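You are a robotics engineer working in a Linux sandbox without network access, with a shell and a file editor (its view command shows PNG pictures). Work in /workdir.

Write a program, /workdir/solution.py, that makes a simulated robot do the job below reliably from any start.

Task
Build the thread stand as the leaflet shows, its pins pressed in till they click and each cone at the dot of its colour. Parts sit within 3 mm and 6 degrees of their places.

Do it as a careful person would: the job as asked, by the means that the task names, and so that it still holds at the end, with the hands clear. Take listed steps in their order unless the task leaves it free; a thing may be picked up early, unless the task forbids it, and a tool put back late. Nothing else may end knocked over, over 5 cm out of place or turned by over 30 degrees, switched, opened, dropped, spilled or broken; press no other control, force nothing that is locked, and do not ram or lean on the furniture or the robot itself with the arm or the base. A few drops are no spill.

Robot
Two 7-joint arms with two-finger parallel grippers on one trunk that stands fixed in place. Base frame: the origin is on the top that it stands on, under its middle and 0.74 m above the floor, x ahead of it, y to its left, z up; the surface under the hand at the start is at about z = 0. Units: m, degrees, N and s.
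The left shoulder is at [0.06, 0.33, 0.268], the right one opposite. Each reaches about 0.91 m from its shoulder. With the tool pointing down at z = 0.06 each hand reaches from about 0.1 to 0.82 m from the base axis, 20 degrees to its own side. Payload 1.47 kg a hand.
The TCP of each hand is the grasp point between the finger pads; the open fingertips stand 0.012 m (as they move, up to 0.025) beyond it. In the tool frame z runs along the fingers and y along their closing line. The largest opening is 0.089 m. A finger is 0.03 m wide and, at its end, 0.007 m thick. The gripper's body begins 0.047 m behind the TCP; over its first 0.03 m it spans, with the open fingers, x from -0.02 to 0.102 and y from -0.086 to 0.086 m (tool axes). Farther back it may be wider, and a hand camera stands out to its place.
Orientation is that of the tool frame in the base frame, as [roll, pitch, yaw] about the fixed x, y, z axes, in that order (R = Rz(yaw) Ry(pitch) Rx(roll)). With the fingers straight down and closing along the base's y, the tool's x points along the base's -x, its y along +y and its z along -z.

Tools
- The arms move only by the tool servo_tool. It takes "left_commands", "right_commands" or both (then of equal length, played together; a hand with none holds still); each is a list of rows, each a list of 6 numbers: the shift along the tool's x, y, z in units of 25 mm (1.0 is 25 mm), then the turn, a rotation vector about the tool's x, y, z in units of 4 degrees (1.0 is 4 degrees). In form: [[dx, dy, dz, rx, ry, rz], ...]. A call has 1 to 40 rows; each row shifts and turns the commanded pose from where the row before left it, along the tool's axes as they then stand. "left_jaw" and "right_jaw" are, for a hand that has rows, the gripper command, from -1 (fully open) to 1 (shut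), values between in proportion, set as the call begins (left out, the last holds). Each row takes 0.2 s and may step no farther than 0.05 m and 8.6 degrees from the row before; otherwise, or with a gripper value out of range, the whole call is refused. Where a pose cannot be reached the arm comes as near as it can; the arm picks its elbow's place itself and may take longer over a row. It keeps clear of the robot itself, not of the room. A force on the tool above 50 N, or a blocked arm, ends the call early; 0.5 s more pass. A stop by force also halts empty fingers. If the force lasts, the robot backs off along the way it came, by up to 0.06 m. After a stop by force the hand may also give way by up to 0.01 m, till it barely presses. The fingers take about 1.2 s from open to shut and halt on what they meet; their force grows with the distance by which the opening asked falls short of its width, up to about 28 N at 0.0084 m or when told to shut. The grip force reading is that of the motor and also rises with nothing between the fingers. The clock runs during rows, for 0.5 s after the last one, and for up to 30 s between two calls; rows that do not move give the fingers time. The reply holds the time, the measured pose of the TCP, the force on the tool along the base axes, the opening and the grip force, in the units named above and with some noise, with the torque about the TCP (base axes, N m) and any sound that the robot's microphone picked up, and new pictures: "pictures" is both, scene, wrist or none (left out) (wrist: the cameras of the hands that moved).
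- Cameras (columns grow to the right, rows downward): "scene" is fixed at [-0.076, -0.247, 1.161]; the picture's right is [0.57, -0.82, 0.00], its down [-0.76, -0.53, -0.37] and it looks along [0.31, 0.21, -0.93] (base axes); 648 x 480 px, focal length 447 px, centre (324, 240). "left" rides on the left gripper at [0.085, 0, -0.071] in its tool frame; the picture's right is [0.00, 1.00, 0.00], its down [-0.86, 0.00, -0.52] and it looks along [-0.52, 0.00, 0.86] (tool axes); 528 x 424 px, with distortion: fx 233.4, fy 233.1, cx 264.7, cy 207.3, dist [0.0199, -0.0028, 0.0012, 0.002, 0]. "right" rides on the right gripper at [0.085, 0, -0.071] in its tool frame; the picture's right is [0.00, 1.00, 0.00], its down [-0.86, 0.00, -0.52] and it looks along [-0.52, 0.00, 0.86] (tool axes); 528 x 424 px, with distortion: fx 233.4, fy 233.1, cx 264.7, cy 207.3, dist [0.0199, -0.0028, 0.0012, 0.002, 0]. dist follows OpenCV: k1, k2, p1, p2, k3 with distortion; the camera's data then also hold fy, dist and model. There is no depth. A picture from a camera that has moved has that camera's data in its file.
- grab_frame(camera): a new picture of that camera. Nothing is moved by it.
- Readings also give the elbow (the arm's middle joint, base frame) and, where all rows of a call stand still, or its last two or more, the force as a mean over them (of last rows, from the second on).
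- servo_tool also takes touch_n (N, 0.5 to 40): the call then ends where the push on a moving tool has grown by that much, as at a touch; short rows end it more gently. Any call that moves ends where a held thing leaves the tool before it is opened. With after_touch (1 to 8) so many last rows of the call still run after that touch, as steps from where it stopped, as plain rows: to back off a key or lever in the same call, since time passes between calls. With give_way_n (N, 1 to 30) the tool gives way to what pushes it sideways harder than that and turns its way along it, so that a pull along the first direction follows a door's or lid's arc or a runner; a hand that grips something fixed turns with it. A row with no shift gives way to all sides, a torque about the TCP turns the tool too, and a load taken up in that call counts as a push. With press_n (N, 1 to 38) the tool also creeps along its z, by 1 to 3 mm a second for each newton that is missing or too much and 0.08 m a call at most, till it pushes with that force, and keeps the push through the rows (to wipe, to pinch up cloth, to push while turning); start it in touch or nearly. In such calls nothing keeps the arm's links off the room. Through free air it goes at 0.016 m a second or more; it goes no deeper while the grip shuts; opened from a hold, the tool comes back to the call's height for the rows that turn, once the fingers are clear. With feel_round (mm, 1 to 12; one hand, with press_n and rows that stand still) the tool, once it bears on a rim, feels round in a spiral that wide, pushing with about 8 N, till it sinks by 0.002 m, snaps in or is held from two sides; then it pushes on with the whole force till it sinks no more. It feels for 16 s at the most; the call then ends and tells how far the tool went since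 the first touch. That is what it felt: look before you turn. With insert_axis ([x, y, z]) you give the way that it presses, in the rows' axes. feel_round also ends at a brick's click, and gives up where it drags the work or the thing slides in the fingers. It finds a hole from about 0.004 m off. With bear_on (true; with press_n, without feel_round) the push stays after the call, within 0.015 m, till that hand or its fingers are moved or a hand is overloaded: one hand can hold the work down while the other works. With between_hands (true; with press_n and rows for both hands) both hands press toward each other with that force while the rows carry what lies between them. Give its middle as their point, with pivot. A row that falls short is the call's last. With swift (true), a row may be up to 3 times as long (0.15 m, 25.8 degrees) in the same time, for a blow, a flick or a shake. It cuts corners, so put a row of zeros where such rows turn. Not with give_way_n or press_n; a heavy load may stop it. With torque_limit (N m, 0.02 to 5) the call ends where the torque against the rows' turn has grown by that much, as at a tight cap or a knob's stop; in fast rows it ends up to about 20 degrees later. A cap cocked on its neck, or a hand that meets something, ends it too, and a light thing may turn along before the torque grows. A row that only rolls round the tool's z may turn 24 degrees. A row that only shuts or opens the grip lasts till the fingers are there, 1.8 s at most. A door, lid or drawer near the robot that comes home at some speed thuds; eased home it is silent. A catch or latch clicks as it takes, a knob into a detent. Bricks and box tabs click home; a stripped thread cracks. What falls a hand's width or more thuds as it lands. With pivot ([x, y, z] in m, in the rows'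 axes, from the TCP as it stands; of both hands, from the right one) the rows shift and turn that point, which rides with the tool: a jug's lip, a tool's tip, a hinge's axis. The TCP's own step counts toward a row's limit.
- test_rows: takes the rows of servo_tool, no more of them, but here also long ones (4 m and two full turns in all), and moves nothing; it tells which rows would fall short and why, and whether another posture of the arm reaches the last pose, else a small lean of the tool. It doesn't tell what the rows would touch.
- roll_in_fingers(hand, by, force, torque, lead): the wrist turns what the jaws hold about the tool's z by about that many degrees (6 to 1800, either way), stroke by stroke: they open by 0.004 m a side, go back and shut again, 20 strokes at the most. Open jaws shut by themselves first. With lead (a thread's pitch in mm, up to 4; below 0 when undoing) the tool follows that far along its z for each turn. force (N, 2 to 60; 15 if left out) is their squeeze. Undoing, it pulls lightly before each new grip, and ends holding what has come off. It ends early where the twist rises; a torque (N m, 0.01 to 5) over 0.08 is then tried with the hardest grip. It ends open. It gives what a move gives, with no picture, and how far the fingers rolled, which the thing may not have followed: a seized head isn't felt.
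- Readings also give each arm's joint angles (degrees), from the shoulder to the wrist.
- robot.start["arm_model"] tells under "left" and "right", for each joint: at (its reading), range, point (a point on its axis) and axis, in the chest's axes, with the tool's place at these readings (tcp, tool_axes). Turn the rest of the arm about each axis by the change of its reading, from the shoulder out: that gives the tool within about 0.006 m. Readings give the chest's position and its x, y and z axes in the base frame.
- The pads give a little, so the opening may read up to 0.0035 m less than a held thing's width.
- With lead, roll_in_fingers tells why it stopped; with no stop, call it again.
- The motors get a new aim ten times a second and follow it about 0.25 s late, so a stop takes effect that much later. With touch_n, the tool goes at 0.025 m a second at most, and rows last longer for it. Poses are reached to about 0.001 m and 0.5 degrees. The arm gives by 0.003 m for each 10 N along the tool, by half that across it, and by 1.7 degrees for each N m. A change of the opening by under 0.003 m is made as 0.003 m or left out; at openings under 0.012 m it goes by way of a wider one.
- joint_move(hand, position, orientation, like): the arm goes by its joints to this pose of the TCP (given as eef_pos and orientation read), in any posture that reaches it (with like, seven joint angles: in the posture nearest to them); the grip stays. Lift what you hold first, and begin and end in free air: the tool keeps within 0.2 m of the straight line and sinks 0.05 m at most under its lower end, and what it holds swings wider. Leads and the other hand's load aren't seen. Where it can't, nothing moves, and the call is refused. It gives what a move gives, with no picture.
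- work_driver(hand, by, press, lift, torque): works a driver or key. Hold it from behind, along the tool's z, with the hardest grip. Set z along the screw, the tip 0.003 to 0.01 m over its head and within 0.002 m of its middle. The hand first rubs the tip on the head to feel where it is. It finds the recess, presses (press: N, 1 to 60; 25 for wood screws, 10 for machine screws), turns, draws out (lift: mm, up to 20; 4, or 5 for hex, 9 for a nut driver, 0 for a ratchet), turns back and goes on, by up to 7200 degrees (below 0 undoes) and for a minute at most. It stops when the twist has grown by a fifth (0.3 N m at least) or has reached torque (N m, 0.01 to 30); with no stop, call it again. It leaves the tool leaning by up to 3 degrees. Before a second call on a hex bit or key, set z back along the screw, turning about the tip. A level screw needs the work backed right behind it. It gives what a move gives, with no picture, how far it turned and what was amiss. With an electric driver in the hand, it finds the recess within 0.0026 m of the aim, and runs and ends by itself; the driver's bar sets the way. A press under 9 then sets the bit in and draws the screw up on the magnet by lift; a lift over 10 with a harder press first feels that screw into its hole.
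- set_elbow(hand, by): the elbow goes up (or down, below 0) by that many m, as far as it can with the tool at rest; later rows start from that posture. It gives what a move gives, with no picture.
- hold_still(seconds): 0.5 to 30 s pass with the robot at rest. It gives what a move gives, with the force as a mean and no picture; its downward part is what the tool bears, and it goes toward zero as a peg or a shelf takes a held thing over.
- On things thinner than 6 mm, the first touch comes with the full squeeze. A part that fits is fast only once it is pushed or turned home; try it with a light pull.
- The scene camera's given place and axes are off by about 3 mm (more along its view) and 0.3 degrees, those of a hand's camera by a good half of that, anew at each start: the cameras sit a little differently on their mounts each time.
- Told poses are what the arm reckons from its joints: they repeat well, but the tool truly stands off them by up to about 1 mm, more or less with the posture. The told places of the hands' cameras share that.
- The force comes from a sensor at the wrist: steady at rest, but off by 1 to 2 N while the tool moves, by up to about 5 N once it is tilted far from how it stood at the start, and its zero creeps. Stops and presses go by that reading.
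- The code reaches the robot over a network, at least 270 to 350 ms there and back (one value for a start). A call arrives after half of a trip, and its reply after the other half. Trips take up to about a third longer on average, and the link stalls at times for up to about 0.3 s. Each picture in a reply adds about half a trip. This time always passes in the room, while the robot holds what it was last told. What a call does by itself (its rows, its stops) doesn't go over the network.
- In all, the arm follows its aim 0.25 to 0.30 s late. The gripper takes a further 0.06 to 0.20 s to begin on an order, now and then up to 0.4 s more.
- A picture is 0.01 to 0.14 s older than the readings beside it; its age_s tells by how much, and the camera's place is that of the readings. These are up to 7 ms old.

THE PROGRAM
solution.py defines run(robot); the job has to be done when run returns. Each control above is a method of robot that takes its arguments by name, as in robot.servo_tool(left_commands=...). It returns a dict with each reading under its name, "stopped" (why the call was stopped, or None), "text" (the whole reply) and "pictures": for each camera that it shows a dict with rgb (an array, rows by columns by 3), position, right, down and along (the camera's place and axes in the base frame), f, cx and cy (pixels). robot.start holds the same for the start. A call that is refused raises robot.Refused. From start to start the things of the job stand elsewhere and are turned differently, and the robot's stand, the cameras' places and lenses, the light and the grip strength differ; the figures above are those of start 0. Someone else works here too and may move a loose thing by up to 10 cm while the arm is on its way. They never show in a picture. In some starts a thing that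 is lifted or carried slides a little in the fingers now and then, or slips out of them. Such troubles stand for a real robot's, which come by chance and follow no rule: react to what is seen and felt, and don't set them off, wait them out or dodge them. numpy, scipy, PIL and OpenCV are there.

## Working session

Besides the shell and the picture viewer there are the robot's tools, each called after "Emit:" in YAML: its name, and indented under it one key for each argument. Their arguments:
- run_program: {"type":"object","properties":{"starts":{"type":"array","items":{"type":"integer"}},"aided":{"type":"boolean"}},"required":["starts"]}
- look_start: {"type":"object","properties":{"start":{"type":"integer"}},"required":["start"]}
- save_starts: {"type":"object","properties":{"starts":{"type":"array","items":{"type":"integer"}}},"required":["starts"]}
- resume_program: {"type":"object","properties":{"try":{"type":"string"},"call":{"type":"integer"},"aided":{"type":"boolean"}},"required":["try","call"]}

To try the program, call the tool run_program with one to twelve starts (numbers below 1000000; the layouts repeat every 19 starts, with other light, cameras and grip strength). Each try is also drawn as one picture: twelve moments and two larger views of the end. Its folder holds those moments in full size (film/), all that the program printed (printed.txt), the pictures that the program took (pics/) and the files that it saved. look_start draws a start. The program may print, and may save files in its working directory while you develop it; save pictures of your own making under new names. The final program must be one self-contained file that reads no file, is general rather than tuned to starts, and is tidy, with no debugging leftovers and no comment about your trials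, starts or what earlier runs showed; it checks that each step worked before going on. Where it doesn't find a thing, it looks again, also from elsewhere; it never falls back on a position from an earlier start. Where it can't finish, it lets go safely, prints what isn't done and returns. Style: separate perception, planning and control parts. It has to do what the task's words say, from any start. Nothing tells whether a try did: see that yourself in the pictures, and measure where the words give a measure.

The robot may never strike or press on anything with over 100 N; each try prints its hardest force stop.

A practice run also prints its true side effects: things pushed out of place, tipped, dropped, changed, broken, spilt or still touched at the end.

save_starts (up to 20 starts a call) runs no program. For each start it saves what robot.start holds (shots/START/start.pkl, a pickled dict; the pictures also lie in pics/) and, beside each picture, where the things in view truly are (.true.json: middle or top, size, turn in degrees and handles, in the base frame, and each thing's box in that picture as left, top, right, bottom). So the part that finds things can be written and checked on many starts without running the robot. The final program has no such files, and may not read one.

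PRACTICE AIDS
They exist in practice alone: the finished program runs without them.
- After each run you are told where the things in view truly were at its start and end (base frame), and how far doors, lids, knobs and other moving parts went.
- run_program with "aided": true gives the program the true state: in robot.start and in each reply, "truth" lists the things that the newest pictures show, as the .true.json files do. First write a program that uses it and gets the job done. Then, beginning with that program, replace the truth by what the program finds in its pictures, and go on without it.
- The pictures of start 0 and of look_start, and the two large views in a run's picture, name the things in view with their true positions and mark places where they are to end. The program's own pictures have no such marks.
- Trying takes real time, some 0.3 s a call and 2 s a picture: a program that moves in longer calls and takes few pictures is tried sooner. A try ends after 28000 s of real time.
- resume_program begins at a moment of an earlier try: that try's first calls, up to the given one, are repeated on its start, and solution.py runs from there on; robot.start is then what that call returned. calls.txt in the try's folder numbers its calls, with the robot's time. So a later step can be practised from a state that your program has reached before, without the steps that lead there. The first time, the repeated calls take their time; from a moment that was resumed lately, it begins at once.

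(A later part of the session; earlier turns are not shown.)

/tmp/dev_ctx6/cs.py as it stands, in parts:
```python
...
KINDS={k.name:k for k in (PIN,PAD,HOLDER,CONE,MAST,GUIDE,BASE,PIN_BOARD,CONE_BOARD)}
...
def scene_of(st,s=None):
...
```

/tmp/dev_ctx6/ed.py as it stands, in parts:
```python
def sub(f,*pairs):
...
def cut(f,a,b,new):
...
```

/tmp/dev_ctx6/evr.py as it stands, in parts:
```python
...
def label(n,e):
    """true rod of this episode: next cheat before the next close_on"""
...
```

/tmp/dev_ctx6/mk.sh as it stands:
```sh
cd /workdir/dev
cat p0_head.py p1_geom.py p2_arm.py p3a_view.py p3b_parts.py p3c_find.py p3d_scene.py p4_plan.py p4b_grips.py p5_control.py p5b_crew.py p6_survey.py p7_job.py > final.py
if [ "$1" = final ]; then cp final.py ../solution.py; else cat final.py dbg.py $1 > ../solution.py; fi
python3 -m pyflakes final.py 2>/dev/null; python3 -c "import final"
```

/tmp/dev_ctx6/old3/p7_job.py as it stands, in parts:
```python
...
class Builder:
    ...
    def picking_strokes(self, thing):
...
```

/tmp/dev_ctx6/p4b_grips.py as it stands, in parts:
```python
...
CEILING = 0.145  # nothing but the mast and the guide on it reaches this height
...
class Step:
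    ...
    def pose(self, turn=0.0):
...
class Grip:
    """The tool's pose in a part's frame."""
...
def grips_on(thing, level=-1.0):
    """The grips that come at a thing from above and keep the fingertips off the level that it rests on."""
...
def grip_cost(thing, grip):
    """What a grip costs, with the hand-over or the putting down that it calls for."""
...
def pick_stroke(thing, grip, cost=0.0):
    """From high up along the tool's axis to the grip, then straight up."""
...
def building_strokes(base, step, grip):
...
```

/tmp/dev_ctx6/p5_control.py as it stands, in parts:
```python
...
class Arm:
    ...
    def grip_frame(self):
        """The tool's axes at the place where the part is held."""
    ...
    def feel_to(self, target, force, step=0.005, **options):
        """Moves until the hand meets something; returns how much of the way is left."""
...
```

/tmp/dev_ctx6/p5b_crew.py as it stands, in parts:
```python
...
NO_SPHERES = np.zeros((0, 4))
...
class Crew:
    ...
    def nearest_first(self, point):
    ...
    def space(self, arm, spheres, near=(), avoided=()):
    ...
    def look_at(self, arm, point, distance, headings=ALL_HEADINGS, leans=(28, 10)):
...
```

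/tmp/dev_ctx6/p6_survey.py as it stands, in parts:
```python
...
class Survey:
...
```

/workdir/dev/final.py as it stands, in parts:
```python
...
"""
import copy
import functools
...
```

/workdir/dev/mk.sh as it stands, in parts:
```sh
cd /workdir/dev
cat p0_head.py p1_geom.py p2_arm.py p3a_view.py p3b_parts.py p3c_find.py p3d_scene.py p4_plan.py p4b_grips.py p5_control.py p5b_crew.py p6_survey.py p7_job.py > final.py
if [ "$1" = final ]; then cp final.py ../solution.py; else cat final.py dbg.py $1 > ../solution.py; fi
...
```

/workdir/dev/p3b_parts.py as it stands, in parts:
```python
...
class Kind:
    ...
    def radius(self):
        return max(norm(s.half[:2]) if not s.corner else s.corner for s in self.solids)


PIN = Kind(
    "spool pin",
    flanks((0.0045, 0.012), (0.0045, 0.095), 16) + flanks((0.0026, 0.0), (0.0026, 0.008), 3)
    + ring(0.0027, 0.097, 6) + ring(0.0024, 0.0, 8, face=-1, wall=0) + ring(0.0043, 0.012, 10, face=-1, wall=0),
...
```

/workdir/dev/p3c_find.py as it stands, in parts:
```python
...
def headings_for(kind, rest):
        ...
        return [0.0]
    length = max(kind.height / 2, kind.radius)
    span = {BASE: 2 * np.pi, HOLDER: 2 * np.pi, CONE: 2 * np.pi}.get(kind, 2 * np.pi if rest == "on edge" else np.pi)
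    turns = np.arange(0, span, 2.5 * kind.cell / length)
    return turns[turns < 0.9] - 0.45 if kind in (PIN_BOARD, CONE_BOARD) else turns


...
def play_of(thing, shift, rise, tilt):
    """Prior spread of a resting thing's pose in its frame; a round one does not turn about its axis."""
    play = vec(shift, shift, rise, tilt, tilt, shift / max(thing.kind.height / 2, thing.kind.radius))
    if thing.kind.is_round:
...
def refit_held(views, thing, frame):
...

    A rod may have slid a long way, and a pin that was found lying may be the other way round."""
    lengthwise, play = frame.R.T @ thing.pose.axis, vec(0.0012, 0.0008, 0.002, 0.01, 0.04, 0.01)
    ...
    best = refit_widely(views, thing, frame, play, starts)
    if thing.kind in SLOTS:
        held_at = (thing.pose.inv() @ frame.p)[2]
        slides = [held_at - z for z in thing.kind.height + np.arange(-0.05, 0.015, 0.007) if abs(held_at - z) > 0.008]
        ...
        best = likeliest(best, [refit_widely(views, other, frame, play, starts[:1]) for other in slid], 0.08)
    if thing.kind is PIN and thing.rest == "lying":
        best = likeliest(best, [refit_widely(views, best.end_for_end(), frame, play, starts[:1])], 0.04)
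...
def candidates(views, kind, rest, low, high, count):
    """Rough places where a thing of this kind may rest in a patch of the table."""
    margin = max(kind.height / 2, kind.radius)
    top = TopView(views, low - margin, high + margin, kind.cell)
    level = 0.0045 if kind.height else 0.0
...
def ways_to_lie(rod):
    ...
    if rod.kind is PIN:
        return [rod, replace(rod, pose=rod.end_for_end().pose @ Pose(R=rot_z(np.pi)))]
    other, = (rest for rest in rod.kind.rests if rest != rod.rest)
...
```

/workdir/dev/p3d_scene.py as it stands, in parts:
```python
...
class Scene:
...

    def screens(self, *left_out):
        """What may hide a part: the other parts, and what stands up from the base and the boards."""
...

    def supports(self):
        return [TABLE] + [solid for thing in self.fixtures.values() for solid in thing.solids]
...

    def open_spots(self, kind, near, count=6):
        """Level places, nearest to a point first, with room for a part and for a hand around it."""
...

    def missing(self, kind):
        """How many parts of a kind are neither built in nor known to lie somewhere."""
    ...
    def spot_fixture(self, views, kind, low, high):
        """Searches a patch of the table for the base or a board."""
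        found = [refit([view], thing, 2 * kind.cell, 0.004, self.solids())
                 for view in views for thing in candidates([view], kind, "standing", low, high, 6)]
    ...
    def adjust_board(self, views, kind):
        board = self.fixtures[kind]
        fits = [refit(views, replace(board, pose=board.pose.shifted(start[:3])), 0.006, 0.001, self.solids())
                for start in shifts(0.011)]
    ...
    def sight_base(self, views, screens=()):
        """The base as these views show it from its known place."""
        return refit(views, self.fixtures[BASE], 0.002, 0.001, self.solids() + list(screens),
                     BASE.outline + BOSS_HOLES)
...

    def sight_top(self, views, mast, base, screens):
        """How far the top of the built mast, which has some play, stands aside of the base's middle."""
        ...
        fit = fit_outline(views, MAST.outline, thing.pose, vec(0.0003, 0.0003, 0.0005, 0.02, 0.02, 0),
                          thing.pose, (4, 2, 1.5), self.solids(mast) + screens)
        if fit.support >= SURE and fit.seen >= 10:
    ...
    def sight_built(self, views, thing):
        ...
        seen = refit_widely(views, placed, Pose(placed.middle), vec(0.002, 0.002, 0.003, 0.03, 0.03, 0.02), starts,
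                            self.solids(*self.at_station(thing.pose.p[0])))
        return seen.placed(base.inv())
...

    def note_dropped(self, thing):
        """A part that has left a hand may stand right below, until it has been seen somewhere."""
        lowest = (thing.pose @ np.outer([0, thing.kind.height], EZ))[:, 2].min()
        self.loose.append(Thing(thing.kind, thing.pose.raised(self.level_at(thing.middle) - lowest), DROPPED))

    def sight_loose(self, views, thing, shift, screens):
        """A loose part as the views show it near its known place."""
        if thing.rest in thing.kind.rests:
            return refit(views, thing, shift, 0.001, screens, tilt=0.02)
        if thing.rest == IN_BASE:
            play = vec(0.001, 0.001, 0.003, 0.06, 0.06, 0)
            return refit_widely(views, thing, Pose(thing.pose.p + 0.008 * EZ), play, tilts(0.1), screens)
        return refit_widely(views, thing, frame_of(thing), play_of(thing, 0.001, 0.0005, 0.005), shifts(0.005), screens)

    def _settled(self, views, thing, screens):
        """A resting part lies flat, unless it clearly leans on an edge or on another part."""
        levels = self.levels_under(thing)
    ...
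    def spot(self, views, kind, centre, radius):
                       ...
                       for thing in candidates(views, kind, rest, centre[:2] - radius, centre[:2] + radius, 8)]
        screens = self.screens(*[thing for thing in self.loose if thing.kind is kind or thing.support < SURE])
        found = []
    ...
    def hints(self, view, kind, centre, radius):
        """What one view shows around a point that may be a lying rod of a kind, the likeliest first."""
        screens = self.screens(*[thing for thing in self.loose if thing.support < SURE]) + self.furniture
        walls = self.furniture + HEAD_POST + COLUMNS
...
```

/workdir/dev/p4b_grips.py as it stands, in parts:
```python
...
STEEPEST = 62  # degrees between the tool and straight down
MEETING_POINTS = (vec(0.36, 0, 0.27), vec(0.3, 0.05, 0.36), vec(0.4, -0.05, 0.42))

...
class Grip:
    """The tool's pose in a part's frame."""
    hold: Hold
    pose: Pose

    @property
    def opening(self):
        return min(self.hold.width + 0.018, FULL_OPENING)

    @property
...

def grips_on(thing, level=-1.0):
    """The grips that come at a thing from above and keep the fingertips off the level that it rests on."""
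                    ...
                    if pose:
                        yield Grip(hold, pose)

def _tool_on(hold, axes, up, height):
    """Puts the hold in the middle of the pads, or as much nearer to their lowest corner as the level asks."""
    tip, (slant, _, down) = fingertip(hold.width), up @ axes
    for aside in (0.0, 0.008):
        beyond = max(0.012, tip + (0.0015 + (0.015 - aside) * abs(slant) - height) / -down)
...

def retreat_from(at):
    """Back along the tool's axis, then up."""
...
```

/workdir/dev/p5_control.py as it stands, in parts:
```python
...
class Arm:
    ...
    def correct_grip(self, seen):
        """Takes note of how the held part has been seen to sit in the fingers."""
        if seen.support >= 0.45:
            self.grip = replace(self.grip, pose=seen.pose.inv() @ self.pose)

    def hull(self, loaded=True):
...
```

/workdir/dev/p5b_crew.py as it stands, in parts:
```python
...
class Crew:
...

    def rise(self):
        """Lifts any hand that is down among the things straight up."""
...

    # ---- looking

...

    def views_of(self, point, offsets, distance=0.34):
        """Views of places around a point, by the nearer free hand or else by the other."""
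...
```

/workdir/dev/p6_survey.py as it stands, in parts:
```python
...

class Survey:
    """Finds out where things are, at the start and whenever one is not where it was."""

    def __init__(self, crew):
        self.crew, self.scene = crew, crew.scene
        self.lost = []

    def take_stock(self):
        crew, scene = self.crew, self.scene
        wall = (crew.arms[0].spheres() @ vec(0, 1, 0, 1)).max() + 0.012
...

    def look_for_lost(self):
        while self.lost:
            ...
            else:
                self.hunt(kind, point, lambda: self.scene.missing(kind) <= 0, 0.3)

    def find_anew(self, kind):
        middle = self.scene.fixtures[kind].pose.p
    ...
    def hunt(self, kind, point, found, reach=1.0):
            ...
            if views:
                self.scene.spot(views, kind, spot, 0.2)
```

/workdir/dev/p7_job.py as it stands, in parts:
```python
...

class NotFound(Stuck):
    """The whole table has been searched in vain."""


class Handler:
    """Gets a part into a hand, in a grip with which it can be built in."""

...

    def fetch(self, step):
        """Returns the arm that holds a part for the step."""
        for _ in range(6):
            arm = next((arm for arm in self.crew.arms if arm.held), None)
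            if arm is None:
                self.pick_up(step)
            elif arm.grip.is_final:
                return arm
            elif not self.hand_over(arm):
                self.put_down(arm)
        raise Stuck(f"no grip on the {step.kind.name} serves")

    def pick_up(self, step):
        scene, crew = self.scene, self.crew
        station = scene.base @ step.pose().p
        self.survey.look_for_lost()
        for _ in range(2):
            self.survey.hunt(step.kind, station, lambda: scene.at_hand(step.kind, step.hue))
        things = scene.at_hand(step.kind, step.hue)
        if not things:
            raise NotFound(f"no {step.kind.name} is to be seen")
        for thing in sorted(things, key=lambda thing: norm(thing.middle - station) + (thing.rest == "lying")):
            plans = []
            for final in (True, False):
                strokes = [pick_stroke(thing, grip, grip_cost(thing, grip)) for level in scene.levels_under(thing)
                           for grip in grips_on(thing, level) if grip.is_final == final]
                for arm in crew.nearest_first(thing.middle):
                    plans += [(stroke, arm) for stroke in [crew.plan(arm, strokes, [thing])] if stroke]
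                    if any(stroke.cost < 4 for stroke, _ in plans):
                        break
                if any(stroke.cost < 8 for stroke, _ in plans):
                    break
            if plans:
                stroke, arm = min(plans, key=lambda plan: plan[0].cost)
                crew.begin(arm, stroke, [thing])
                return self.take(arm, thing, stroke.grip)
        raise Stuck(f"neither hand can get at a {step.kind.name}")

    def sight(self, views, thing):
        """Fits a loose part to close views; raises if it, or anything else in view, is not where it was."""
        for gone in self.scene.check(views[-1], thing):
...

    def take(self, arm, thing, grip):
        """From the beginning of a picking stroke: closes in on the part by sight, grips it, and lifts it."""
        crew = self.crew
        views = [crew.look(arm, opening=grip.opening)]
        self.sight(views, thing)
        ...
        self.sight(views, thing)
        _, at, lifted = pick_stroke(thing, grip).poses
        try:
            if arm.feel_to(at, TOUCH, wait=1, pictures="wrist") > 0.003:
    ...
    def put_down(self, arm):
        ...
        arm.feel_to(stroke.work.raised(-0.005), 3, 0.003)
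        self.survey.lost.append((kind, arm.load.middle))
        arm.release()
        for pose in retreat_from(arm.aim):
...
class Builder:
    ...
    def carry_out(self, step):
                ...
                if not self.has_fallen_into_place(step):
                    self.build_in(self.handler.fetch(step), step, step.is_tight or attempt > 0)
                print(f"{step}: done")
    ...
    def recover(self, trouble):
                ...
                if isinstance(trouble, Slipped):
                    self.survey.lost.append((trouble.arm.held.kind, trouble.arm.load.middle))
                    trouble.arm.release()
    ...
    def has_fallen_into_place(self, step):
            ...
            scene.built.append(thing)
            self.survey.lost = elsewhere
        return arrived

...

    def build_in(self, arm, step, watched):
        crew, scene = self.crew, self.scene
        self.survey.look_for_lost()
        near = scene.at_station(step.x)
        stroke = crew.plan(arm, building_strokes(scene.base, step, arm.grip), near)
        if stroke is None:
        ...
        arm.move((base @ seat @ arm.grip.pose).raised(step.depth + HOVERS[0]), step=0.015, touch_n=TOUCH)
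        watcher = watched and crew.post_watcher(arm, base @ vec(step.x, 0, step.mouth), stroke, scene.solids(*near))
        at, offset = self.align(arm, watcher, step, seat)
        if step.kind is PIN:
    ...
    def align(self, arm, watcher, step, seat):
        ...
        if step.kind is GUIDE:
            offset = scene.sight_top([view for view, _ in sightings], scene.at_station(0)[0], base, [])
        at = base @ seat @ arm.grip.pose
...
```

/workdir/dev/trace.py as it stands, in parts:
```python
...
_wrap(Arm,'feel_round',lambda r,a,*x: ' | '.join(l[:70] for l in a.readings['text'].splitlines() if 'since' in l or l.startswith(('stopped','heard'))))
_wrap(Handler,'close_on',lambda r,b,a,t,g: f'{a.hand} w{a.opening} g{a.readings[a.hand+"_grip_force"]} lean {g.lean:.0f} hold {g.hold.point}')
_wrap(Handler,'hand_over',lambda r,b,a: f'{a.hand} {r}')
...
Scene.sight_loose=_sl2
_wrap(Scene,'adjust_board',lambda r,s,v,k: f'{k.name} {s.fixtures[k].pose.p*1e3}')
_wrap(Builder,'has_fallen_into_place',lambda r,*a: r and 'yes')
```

```bash
cd /workdir/dev; python3 - <<'E'
from ed import *
sub('p3c_find.py','[rod, replace(rod, pose=rod.end_for_end().pose @ Pose(R=rot_z(np.pi)))]','[rod, rod.end_for_end()]')
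sub('p0_head.py','import copy','import contextlib\nimport copy')
sub('p3b_parts.py','''        return max(norm(s.half[:2]) if not s.corner else s.corner for s in self.solids)
''','''        return max(norm(s.half[:2]) if not s.corner else s.corner for s in self.solids)

    @property
    def half_length(self):
        return max(self.height / 2, self.radius)
''')
sub('p3c_find.py','max(thing.kind.height / 2, thing.kind.radius)','thing.kind.half_length','''    length = max(kind.height / 2, kind.radius)
''','','2.5 * kind.cell / length','2.5 * kind.cell / kind.half_length','''    margin = max(kind.height / 2, kind.radius)
    top = TopView(views, low - margin, high + margin, kind.cell)''','''    top = TopView(views, low - kind.half_length, high + kind.half_length, kind.cell)''')
cut('p3d_scene.py','    def open_spots(','    def missing(','''    def room_at(self, points, level=BOARD_TOP):
        """How far points are from anything that stands up from a level."""
        solids = self.solids() + self.furniture + COLUMNS + HEAD_POST + self.supports()
        tall = [solid for solid in solids if solid.pose.p[2] + np.abs(solid.pose.R[2]) @ solid.half > level + 0.003]
        return np.min([solid.distance(points) for solid in tall], 0)

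    def open_spots(self, kind, near, count=6):
        """Level places, nearest to a point first, with room for a part and for a hand around it."""
        grid = np.array([(x, y, 0.03) for x in np.arange(0.18, 0.5, 0.03) for y in np.arange(-0.6, 0.6, 0.03)])
        grid = grid[self.is_on_table(grid, 0.14)]
        boards = [self.fixtures[board].solids[0] for board in (PIN_BOARD, CONE_BOARD)]
        edge = np.min([np.abs(replace(board, half=board.half + EZ).distance(grid)) for board in boards], 0)
        costs = (np.linalg.norm((grid - near)[:, :2], axis=1) + 50 * np.maximum(kind.half_length - edge, 0)
                 + 10 * np.maximum(kind.half_length + 0.07 - self.room_at(grid), 0))
        spots = []
        for spot in grid[np.argsort(costs)]:
            if len(spots) < count and all(norm((spot - other)[:2]) > 0.08 for other in spots):
                spots.append(vec(*spot[:2], self.level_at(spot)))
        return spots

    @contextlib.contextmanager
    def without(self, things):
        """The scene as it would be with some loose parts taken away."""
        loose, self.loose = self.loose, [thing for thing in self.loose if thing not in things]
        try:
            yield
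        finally:
            self.loose = loose

''')
# grips
sub('p4b_grips.py','''    """The tool's pose in a part's frame."""
    hold: Hold
    pose: Pose

    @property
    def opening(self):
        return min(self.hold.width + 0.018, FULL_OPENING)
''','''    """The tool's pose in a part's frame; `play` is how much wider than the part the fingers come to it."""
    hold: Hold
    pose: Pose
    play: float = PLAYS[0]

    @property
    def opening(self):
        return self.hold.width + self.play
''','''MEETING_POINTS =''','''PLAYS = (0.018, 0.008)  # of open fingers: as a rule, and where there is little room
MEETING_POINTS =''','def grips_on(thing, level=-1.0):','def grips_on(thing, level=-1.0, play=PLAYS[0]):','yield Grip(hold, pose)','yield Grip(hold, pose, play)',
'''    tip, (slant, _, down) = fingertip(hold.width), up @ axes
''','''    tip, (slant, list_, down) = fingertip(hold.width), up @ axes
    height -= abs(list_) * (hold.width / 2 + 0.016)
'''.replace('list_','roll'),
'''def retreat_from(''','''def picking_strokes(thing, levels, play, final):
    """The strokes that pick a part up in a grip that is final, or in one that is not."""
    ways = [thing, thing.end_for_end()] if thing.kind is MAST and thing.rest in MAST.rests else [thing]
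    return [pick_stroke(way, grip, grip_cost(way, grip)) for way in ways for level in levels
            for grip in grips_on(way, level, play) if grip.is_final == final]


def shoving_strokes(thing, level, room_at):
    """Strokes in which the shut fingers push a lying part by one end: lengthwise, then aslant towards more room."""
    half, frame, strokes = thing.kind.half_length, frame_of(thing), []
    for turn, length, veer in itertools.product((0, np.pi), (0.005, 0.06, 0.12), (-0.026, 0.026)):
        end = Pose((*frame.p[:2], level), frame.R @ rot_z(turn)) @ Pose((-half, 0, 0))
        path = [vec(-0.012, 0, 0), vec(length, 0, 0), vec(length + 0.037, veer, 0)]
        room = room_at(end @ np.linspace(path[-1], path[-1] + vec(2 * half, -veer, 0), 7) + 0.004 * EZ, level)
        cost = 8 * length + 150 * max(0.028 - room[:2].min(), 0) + 5 * (room.min() < 0.001)
        for heading, depth, edge in ((90, 0.007, 0.0125), (270, 0.007, 0.0125), (0, 0.015, 0.005), (180, 0.015, 0.005)):
            for aside in (0, np.sign(veer) * edge):
                tools = [end @ Pose(point + vec(-depth, aside, fingertip(0) + 0.002), tool_down(heading))
                         for point in path]
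                strokes.append(Stroke([tools[0].raised(CEILING), *tools, tools[-1].raised(CEILING)], hand_spheres(0),
                                      cost + (aside != 0)))
    return strokes


def retreat_from(''')
sub('p5_control.py','''        if seen.support >= 0.45:
            self.grip = replace(self.grip, pose=seen.pose.inv() @ self.pose)
''','''        hold = replace(self.grip.hold, point=tuple(seen.inv() @ self.grip_frame.p))
        self.grip = replace(self.grip, hold=hold, pose=seen.inv() @ self.pose)
''','''"""Takes note of how the held part has been seen to sit in the fingers."""''','''"""Takes note that the held part has been seen or felt in another pose."""''')
cut('p5b_crew.py','    def rise(self):','    # ---- looking','''    def can_run(self, arm, stroke, near):
        """Whether the hand alone is clear of everything all along a stroke."""
        return self.space(arm, NO_SPHERES, near).tool_gap(samples_along(stroke.poses), stroke.tool) > -0.001

    def rise(self):
        """Lifts any hand that is down among the things straight up, until it is clear of them."""
        for arm in self.arms:
            hull = moved_spheres(arm.pose, arm.hull())
            lowest = (hull @ vec(0, 0, 1, -1)).min()
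            for lift in np.arange(0, 0.25, 0.02):
                room = self.scene.room_at(hull[:, :3] + lift * EZ) - hull[:, 3]
                if lowest + lift > CEILING - 0.02 and room.min() > 0.01:
                    break
            if lift:
                arm.feel_to(arm.aim.raised(lift), 20)

''')
sub('p5b_crew.py','''    def views_of(self, point, offsets''','''    def view_of(self, point, distance, headings, leans):
        """A view of a point by the nearer free hand or else by the other; None if neither gets to one."""
        arms = (arm for arm in self.nearest_first(point) if not arm.held)
        return next(filter(None, (self.look_at(arm, point, distance, headings, leans) for arm in arms)), None)

    def views_of(self, point, offsets''')
E
grep -n "grip_frame\|correct_grip" p*.py; cat p0_head.py
```

```text
p5_control.py:55:    def grip_frame(self):
p5_control.py:59:    def correct_grip(self, seen):
p7_job.py:123:        thing = refit_held(views, giver.load, giver.grip_frame)
p7_job.py:271:        arm.correct_grip(refit_held([view.moved(arm.pose @ then.inv()) for view, then in sightings],
p7_job.py:272:                                    arm.load, arm.grip_frame))
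"""Builds the thread stand: pins, felt pads, cone holders, cones, mast and guide.

Perception fits edge models of the parts to the hand cameras' pictures. Planning picks grips,
postures and paths that keep clear of the scene. Control runs them by feel, and checks each step.
"""Traceback (most recent call last):
  File "<stdin>", line 3, in <module>
  File "/workdir/dev/ed.py", line 4, in sub
    assert a in s,(f,a); s=s.replace(a,b)
           ^^^^^^
AssertionError: ('/workdir/dev/p0_head.py', 'import copy')
```

```bash
ls -t /tmp/bash_jobs.*/ | head -3; d=$(ls -td /tmp/bash_jobs.*/* | sed -n 2p); ls $d; sed -n 1,16p /workdir/dev/p1_geom.py
```

```text
50f86d1cf8b9
cases
dev
pics
runs
shots
solution.py
start0
view
import copy
import functools
import itertools
from dataclasses import dataclass, replace

import cv2
import numpy as np
from scipy import ndimage
from scipy.spatial.transform import Rotation

# =====================================================================================
# Geometry helpers
# =====================================================================================

EX, EY, EZ = np.eye(3)
FLIP = np.diag([1.0, -1.0, -1.0])
```

```bash
cd /workdir/dev; cat > ed.py <<'E'
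def sub(f,*pairs):
    f='/workdir/dev/'+f; s=open(f).read()
    for a,b in zip(pairs[::2],pairs[1::2]):
        if a not in s: print('!! NOT FOUND',f[13:],repr(a[:70]))
        s=s.replace(a,b)
    open(f,'w').write(s)
def cut(f,a,b,new):
    f='/workdir/dev/'+f; s=open(f).read()
    try: i=s.index(a); j=s.index(b,i+1) if b else len(s)
    except ValueError: print('!! CUT FAILED',f[13:],a[:40],b); open('/tmp/cut_failed.txt','w').write(new); return
    open(f,'w').write(s[:i]+new+s[j:])
E
python3 - <<'E'
from ed import *
sub('p1_geom.py','import copy','import contextlib\nimport copy')
sub('p3b_parts.py','''        return max(norm(s.half[:2]) if not s.corner else s.corner for s in self.solids)
''','''        return max(norm(s.half[:2]) if not s.corner else s.corner for s in self.solids)

    @property
    def half_length(self):
        return max(self.height / 2, self.radius)
''')
sub('p3c_find.py','max(thing.kind.height / 2, thing.kind.radius)','thing.kind.half_length','''    length = max(kind.height / 2, kind.radius)
''','','2.5 * kind.cell / length','2.5 * kind.cell / kind.half_length','''    margin = max(kind.height / 2, kind.radius)
    top = TopView(views, low - margin, high + margin, kind.cell)''','''    top = TopView(views, low - kind.half_length, high + kind.half_length, kind.cell)''')
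cut('p3d_scene.py','    def open_spots(','    def missing(','''    def room_at(self, points, level=BOARD_TOP):
        """How far points are from anything that stands up from a level."""
        solids = self.solids() + self.furniture + COLUMNS + HEAD_POST + self.supports()
        tall = [solid for solid in solids if solid.pose.p[2] + np.abs(solid.pose.R[2]) @ solid.half > level + 0.003]
        return np.min([solid.distance(points) for solid in tall], 0)

    def open_spots(self, kind, near, count=6):
        """Level places, nearest to a point first, with room for a part and for a hand around it."""
        grid = np.array([(x, y, 0.03) for x in np.arange(0.18, 0.5, 0.03) for y in np.arange(-0.6, 0.6, 0.03)])
        grid = grid[self.is_on_table(grid, 0.14)]
        boards = [self.fixtures[board].solids[0] for board in (PIN_BOARD, CONE_BOARD)]
        edge = np.min([np.abs(replace(board, half=board.half + EZ).distance(grid)) for board in boards], 0)
        costs = (np.linalg.norm((grid - near)[:, :2], axis=1) + 50 * np.maximum(kind.half_length - edge, 0)
                 + 10 * np.maximum(kind.half_length + 0.07 - self.room_at(grid), 0))
        spots = []
        for spot in grid[np.argsort(costs)]:
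            if len(spots) < count and all(norm((spot - other)[:2]) > 0.08 for other in spots):
                spots.append(vec(*spot[:2], self.level_at(spot)))
        return spots

    @contextlib.contextmanager
    def without(self, things):
        """The scene as it would be with some loose parts taken away."""
        loose, self.loose = self.loose, [thing for thing in self.loose if thing not in things]
        try:
            yield
        finally:
            self.loose = loose

''')
sub('p4b_grips.py','''    """The tool's pose in a part's frame."""
    hold: Hold
    pose: Pose

    @property
    def opening(self):
        return min(self.hold.width + 0.018, FULL_OPENING)
''','''    """The tool's pose in a part's frame; `play` is how much wider than the part the fingers come to it."""
    hold: Hold
    pose: Pose
    play: float

    @property
    def opening(self):
        return self.hold.width + self.play
''','''MEETING_POINTS =''','''PLAYS = (0.018, 0.008)  # of open fingers: as a rule, and where there is little room
MEETING_POINTS =''','def grips_on(thing, level=-1.0):','def grips_on(thing, level=-1.0, play=PLAYS[0]):','yield Grip(hold, pose)','yield Grip(hold, pose, play)',
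'''    tip, (slant, _, down) = fingertip(hold.width), up @ axes
''','''    tip, (slant, roll, down) = fingertip(hold.width), up @ axes
    height -= abs(roll) * (hold.width / 2 + 0.016)
''',
'''def retreat_from(''','''def picking_strokes(thing, levels, play, final):
    """The strokes that pick a part up in a grip that is final, or in one that is not."""
    ways = [thing, thing.end_for_end()] if thing.kind is MAST and thing.rest in MAST.rests else [thing]
    return [pick_stroke(way, grip, grip_cost(way, grip)) for way in ways for level in levels
            for grip in grips_on(way, level, play) if grip.is_final == final]


def shoving_strokes(thing, level, room_at):
    """Strokes in which the shut fingers push a lying part by one end: lengthwise, then aslant towards more room."""
    half, frame, strokes = thing.kind.half_length, frame_of(thing), []
    for turn, length, veer in itertools.product((0, np.pi), (0.005, 0.06, 0.12), (-0.026, 0.026)):
        end = Pose((*frame.p[:2], level), frame.R @ rot_z(turn)) @ Pose((-half, 0, 0))
        path = [vec(-0.012, 0, 0), vec(length, 0, 0), vec(length + 0.037, veer, 0)]
        room = room_at(end @ np.linspace(path[-1], path[-1] + vec(2 * half, -veer, 0), 7) + 0.004 * EZ, level)
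        cost = 8 * length + 150 * max(0.028 - room[:2].min(), 0) + 5 * (room.min() < 0.001)
        for heading, depth, edge in ((90, 0.007, 0.0125), (270, 0.007, 0.0125), (0, 0.015, 0.005), (180, 0.015, 0.005)):
            for aside in (0, np.sign(veer) * edge):
                tools = [end @ Pose(point + vec(-depth, aside, fingertip(0) + 0.002), tool_down(heading))
                         for point in path]
                strokes.append(Stroke([tools[0].raised(CEILING), *tools, tools[-1].raised(CEILING)], hand_spheres(0),
                                      cost + (aside != 0)))
    return strokes


def retreat_from(''')
sub('p5_control.py','''        if seen.support >= 0.45:
            self.grip = replace(self.grip, pose=seen.pose.inv() @ self.pose)
''','''        hold = replace(self.grip.hold, point=tuple(seen.inv() @ self.grip_frame.p))
        self.grip = replace(self.grip, hold=hold, pose=seen.inv() @ self.pose)
''','''"""Takes note of how the held part has been seen to sit in the fingers."""''','''"""Takes note that the held part has been seen or felt in another pose."""''')
cut('p5b_crew.py','    def rise(self):','    # ---- looking','''    def can_run(self, arm, stroke, near):
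        """Whether the hand alone is clear of everything all along a stroke."""
        return self.space(arm, NO_SPHERES, near).tool_gap(samples_along(stroke.poses), stroke.tool) > -0.001

    def rise(self):
        """Lifts any hand that is down among the things straight up, until it is clear of them."""
        for arm in self.arms:
            hull = moved_spheres(arm.pose, arm.hull())
            lowest = (hull @ vec(0, 0, 1, -1)).min()
            for lift in np.arange(0, 0.25, 0.02):
                room = self.scene.room_at(hull[:, :3] + lift * EZ) - hull[:, 3]
                if lowest + lift > CEILING - 0.02 and room.min() > 0.01:
                    break
            if lift:
                arm.feel_to(arm.aim.raised(lift), 20)

''')
sub('p5b_crew.py','''    def views_of(self, point, offsets''','''    def view_of(self, point, distance, headings, leans):
        """A view of a point by the nearer free hand or else by the other; None if neither gets to one."""
        arms = (arm for arm in self.nearest_first(point) if not arm.held)
        return next(filter(None, (self.look_at(arm, point, distance, headings, leans) for arm in arms)), None)

    def views_of(self, point, offsets''')
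E
```

```text
(no output)
```

```bash
cd /workdir/dev; python3 - <<'E'
from ed import *
cut('p3c_find.py','''    if thing.kind in SLOTS:
        held_at''','''    if thing.kind is PIN and''','')
sub('p3c_find.py','A rod may have slid a long way, and a pin that was found lying may be the other way round.','A pin that was found lying may be the other way round.')
cut('p3d_scene.py','    def screens(','    def supports(','''    def covers(self, *left_out):
        """The solids of the parts whose places are sure."""
        return self.solids(*left_out, *[thing for thing in self.loose if thing.support < DOUBTFUL])

    def screens(self, *left_out):
        """What may hide a part: the other parts, and what stands up from the base and the boards."""
        return self.covers(*left_out) + [solid for thing in self.fixtures.values() for solid in thing.solids[1:]]

''')
sub('p3d_scene.py','0.004, self.solids())','0.004, self.covers())','0.001, self.solids())','0.001, self.covers())','self.solids() + list(screens)','self.covers() + list(screens)',
'self.solids(mast) + screens','self.covers(mast)','def sight_top(self, views, mast, base, screens):','def sight_top(self, views, mast, base):','self.solids(*self.at_station(thing.pose.p[0])))','self.covers(*self.at_station(thing.pose.p[0])))',
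'self.screens(*[thing for thing in self.loose if thing.kind is kind or thing.support < SURE])','self.screens(*[thing for thing in self.loose if thing.kind is kind])',
'self.screens(*[thing for thing in self.loose if thing.support < SURE])','self.screens()',
'''    def sight_loose(self''','''    def forget_unsure(self, kind):
        self.loose = [thing for thing in self.loose if thing.kind is not kind or thing.support >= DOUBTFUL]

    def sight_loose(self''')
sub('p6_survey.py','''class Survey:
''','''class NotFound(Stuck):
    """The whole table has been searched in vain."""


class Survey:
''','''        self.lost = []

''','''        self.lost = []
        self.false_leads = []

''','''    def look_for_lost(self):''','''    def note_dropped(self, thing):
        self.scene.note_dropped(thing)
        self.lost.append((thing.kind, thing.middle))

    def find(self, kind, hue, near):
        """The parts of a kind and hue, nearest to a point first. If none is known, the table is searched twice."""
        self.look_for_lost()
        for _ in range(2):
            self.hunt(kind, near, lambda: self.scene.at_hand(kind, hue))
            self.false_leads = []
        things = self.scene.at_hand(kind, hue)
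        if not things:
            raise NotFound(f"no {kind.name} is to be seen")
        return sorted(things, key=lambda thing: norm(thing.middle - near))

    def look_for_lost(self):''','''<= 0, 0.3)
''','''<= 0, 0.3)
                self.scene.forget_unsure(kind)
''','''                self.scene.spot(views, kind, spot, 0.2)
''','''                self.scene.spot(views, kind, spot, 0.2)
            if kind in SLOTS and not found():
                hints = [hint for view in views for hint in self.scene.hints(view, kind, spot, 0.2)]
                for hint in sorted(hints, key=lambda hint: -hint.support):
                    if not found() and not any(hint.is_like(lead) for lead in self.false_leads):
                        self.examine(hint)

    def examine(self, hint):
        """Looks from several sides at what may be a lying rod, until it proves to be one or a false lead."""
        heading, views = np.degrees(frame_of(hint).yaw), []
        for side in (65, 245, 115, 295):
            view = self.crew.view_of(hint.middle, 0.26, heading + side + vec(-20, 0, 20), (5, 15))
            views += [view] if view else []
            if view and self.scene.confirm(views, hint):
                return
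        self.false_leads.append(hint)
''')
cut('p7_job.py','class NotFound(','class Handler:','')
cut('p7_job.py','    def fetch(','    def sight(self','''    def fetch(self, step):
        """Returns the arm that holds a part for the step."""
        for _ in range(8):
            arm = next((arm for arm in self.crew.arms if arm.held), None)
            if arm is None:
                self.pick_up(self.survey.find(step.kind, step.hue, self.scene.base @ step.pose().p))
            elif (arm.held.kind, arm.held.hue) != (step.kind, step.hue):
                self.put_down(arm)
            elif arm.grip.is_final:
                return arm
            elif not self.hand_over(arm):
                self.put_down(arm)
        raise Stuck(f"no grip on the {step.kind.name} serves")

    def plan_pick(self, thing):
        """(arm, stroke) of the best way to pick a part up, or None."""
        plans, levels = [], self.scene.levels_under(thing)
        for play, final in itertools.product(PLAYS, (True, False)):
            strokes = picking_strokes(thing, levels, play, final)
            for arm in self.crew.nearest_first(thing.middle):
                plans += [(arm, stroke) for stroke in [self.crew.plan(arm, strokes, [thing])] if stroke]
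                if any(stroke.cost < 4 for _, stroke in plans):
                    break
            if any(stroke.cost < (8 if final else 16) for _, stroke in plans):
                break
        return min(plans, key=lambda plan: plan[1].cost, default=None)

    def pick_up(self, things):
        """Takes the first of the parts that a hand can get at. If there is none, takes what is in the way, or shoves."""
        for thing in itertools.chain(things, self.blockers(things[0])):
            plan = self.plan_pick(thing)
            if plan:
                return self.take(*plan, thing)
        return self.shove(things[0])

    def blockers(self, thing):
        """The loose parts without which a hand could get at a part."""
        neighbours = [other for other in self.scene.loose if other is not thing and other.rest != IN_SLOT
                      and norm(other.middle - thing.middle) < 0.1 + other.kind.half_length + thing.kind.half_length]
        neighbours.sort(key=lambda other: norm(other.middle - thing.middle))
        for count in range(1, len(neighbours) + 1):
            with self.scene.without(neighbours[:count]):
                is_free = self.plan_pick(thing)
            if is_free:
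                yield from reversed(neighbours[:count])
                return

    def shove(self, thing):
        """Pushes a lying part away from what it lies against."""
        crew, scene = self.crew, self.scene
        is_long = thing.rest == "lying" or not thing.kind.is_round and thing.rest in thing.kind.rests
        with scene.without([thing]):
            strokes = [stroke for level in scene.levels_under(thing) if is_long
                       for stroke in shoving_strokes(thing, level, scene.room_at)]
            plans = [(arm, crew.plan(arm, strokes, least=0.0005)) for arm in crew.arms]
        arm, stroke = min(plans, key=lambda plan: plan[1].cost if plan[1] else np.inf)
        if stroke is None:
            raise Stuck(f"neither hand can get at the {thing.kind.name}")
        crew.begin(arm, stroke)
        planned = frame_of(thing)
        self.sight([crew.look(arm, opening=0.0)], thing)
        _, start, *path, _ = [frame_of(thing) @ planned.inv() @ pose for pose in stroke.poses]
        if arm.feel_to(start, TOUCH) < 0.003:
            self.survey.note_gone(thing)
            all(arm.feel_to(pose, TOUCH) < 0.003 for pose in path)
        crew.rise()

''')
sub('p7_job.py','''    def take(self, arm, thing, grip):
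        """From the beginning of a picking stroke: closes in on the part by sight, grips it, and lifts it."""
        crew = self.crew
''','''    def take(self, arm, stroke, thing):
        """Runs a picking stroke: closes in on the part by sight, grips it, and lifts it."""
        crew, grip = self.crew, stroke.grip
        thing.pose = stroke.work @ grip.pose.inv()
        crew.begin(arm, stroke, [thing])
''','''        _, at, lifted = pick_stroke(thing, grip).poses
''','''        stroke = pick_stroke(thing, grip)
        if not crew.can_run(arm, stroke, [thing]):
            raise Stuck(f"the {thing.kind.name} lies otherwise than it seemed from afar")
        _, at, lifted = stroke.poses
''','''        self.survey.lost.append((kind, arm.load.middle))
        arm.release()''','''        self.survey.note_dropped(arm.load)
        arm.release()''',
'self.survey.lost.append((trouble.arm.held.kind, trouble.arm.load.middle))','self.survey.note_dropped(trouble.arm.load)',
'step.is_tight or attempt > 0)','attempt > 0)',
'''            self.survey.lost = elsewhere
''','''            scene.forget_unsure(step.kind)
            self.survey.lost = elsewhere
''',
'''    def build_in(self, arm, step, watched):
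        crew, scene = self.crew, self.scene
        self.survey.look_for_lost()
        near = scene.at_station(step.x)
''','''    def gauge(self, arm, step):
        """Feels how far a held rod has slid in the fingers, by setting it lightly on the plate beside its place."""
        stroke = self.crew.plan(arm, [stroke for y in (-0.026, 0.026) for stroke in
                                      building_strokes(self.scene.base @ Pose((0, y, 0)), step, arm.grip)])
        if stroke:
            self.crew.begin(arm, stroke)
            arm.feel_to(stroke.work.raised(-0.012), TOUCH, 0.003)
            arm.correct_grip(arm.load.pose.raised(PLATE_TOP - arm.load.pose.p[2]))
            self.crew.rise()

    def build_in(self, arm, step, is_wary):
        crew, scene = self.crew, self.scene
        self.survey.look_for_lost()
        if is_wary and step.kind in SLOTS:
            self.gauge(arm, step)
        near = scene.at_station(step.x)
''','''        watcher = watched and crew.post_watcher(arm, base @ vec(step.x, 0, step.mouth), stroke, scene.solids(*near))
''','''        watcher = None
        if is_wary or step.is_tight:
            watcher = crew.post_watcher(arm, base @ vec(step.x, 0, step.mouth), stroke, scene.covers(*near))
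''','''        arm.correct_grip(refit_held([view.moved(arm.pose @ then.inv()) for view, then in sightings],
                                    arm.load, arm.grip_frame))
''','''        seen = refit_held([view.moved(arm.pose @ then.inv()) for view, then in sightings], arm.load, arm.grip_frame)
        if seen.support >= 0.45:
            arm.correct_grip(seen.pose)
''','scene.at_station(0)[0], base, [])','scene.at_station(0)[0], base)')
sub('p4b_grips.py','''    return [pick_stroke(way, grip, grip_cost(way, grip)) for way''','''    return [pick_stroke(way, grip, grip_cost(way, grip) + 2 * PLAYS.index(play)) for way''')
sub('trace.py',"_wrap(Scene,'adjust_board'","""_wrap(Scene,'confirm',lambda r,s,v,h: len(v)>1 and f'{len(v)}v hint {_t(h)} -> '+(_t(s.loose[-1] if s.loose[-1].rest in h.kind.rests else max([t for t in s.loose if t.kind is h.kind and t.rest in h.kind.rests],key=lambda t:t.support)) if r else 'no'))
_wrap(Builder,'gauge',lambda r,b,a,s: f'hold {np.array(a.grip.hold.point)*1e3}')
_wrap(Handler,'shove',lambda r,b,t: _t(t))
_wrap(Scene,'adjust_board'""","hold {g.hold.point}'","hold {np.array(g.hold.point)*1e3} play {g.play}'")
E
sh mk.sh trace.py; cat > evh.py <<'E'
from evr import *
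part=int(sys.argv[1]); res=[]
C=[(n,e) for n,e in C if n.startswith('017')]
for j,(n,e) in enumerate(C):
    T=label(n,e); kind=KINDS[e['kind']]
    if j%2!=part or not (T and norm((T.middle-e['c'])[:2])<.2 and j%4<2 or j%7==0 or kind is MAST and j%3==0): continue
    s=scene_of(e['before']); s.loose=[t for t in s.loose if not (t.kind is kind and t.rest in kind.rests)]
    for v in views_of(n,e):
        t0=time.process_time(); F=s.hints(v,kind,e['c'],.2); dt=time.process_time()-t0
        vis=0
        if T:
            H=T.pose@kind.hull[:,:3]; vis=(v.shows(H)&~hidden_by(s.screens(),v.pose.p,H)).mean()*(unit(v.pose.p-T.middle)[2]>.5)*(norm((T.middle-e['c'])[:2])<.2)
        ok=lambda t: T and norm(v.project(t.middle)-v.project(T.middle))<20 and abs(t.pose.axis@T.pose.axis)>.95
        res.append((kind.name,n[-2:],e['i'],vis,max([t.support for t in F if ok(t)],default=0),[(t.support,tuple(t.middle[:2].round(2))) for t in F if not ok(t)],dt))
pickle.dump(res,open(f'/tmp/evh{part}.pkl','wb'))
E
(python3 evh.py 0 & python3 evh.py 1; wait); ./py <<'E'
R=sum((pickle.load(open(f'/tmp/evh{k}.pkl','rb')) for k in (0,1)),[])
for kind in ('spool pin','mast'):
    A=[r for r in R if r[0]==kind]; V=[r[4] for r in A if r[3]>.8]; J=[s for r in A for s,_ in r[5]]
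    print(kind,len(A),'views; true',len(V),np.percentile(V,[5,10,20,30,50]),'junk per view >.35,.45,.55,.65',[round(sum(s>t for s in J)/len(A),2) for t in (.35,.45,.55,.65)],'cpu',np.mean([r[6] for r in A]).round(1))
    print([(r[1],r[2],round(s,2),tuple(map(float,p))) for r in A for s,p in r[5] if s>.65][:12])
E
```

```text
spool pin 106 views; true 63 [0.37 0.43 0.72 0.83 0.92] junk per view >.35,.45,.55,.65 [3.57, 1.44, 0.74, 0.42] cpu 0.6
[('57', 48, 0.68, (0.45, 0.34)), ('58', 87, 0.8, (0.55, 0.13)), ('58', 87, 0.98, (0.55, 0.14)), ('61', 90, 0.67, (0.21, 0.08)), ('61', 177, 0.86, (0.26, -0.34)), ('66', 103, 0.7, (0.05, 0.01)), ('66', 157, 0.76, (0.56, 0.6)), ('66', 274, 0.7, (0.36, 0.13)), ('67', 74, 0.83, (0.5, 0.24)), ('69', 51, 0.78, (0.5, 0.24)), ('69', 51, 0.76, (0.5, 0.29)), ('69', 51, 0.99, (0.5, 0.24))]
mast 70 views; true 36 [0. 0. 0. 0. 0.] junk per view >.35,.45,.55,.65 [1.64, 0.66, 0.23, 0.06] cpu 0.5
[('66', 859, 0.7, (0.52, 0.49)), ('69', 791, 0.65, (0.48, -0.32)), ('70', 669, 0.68, (0.54, -0.21)), ('63', 566, 0.68, (0.66, -0.27))]
```

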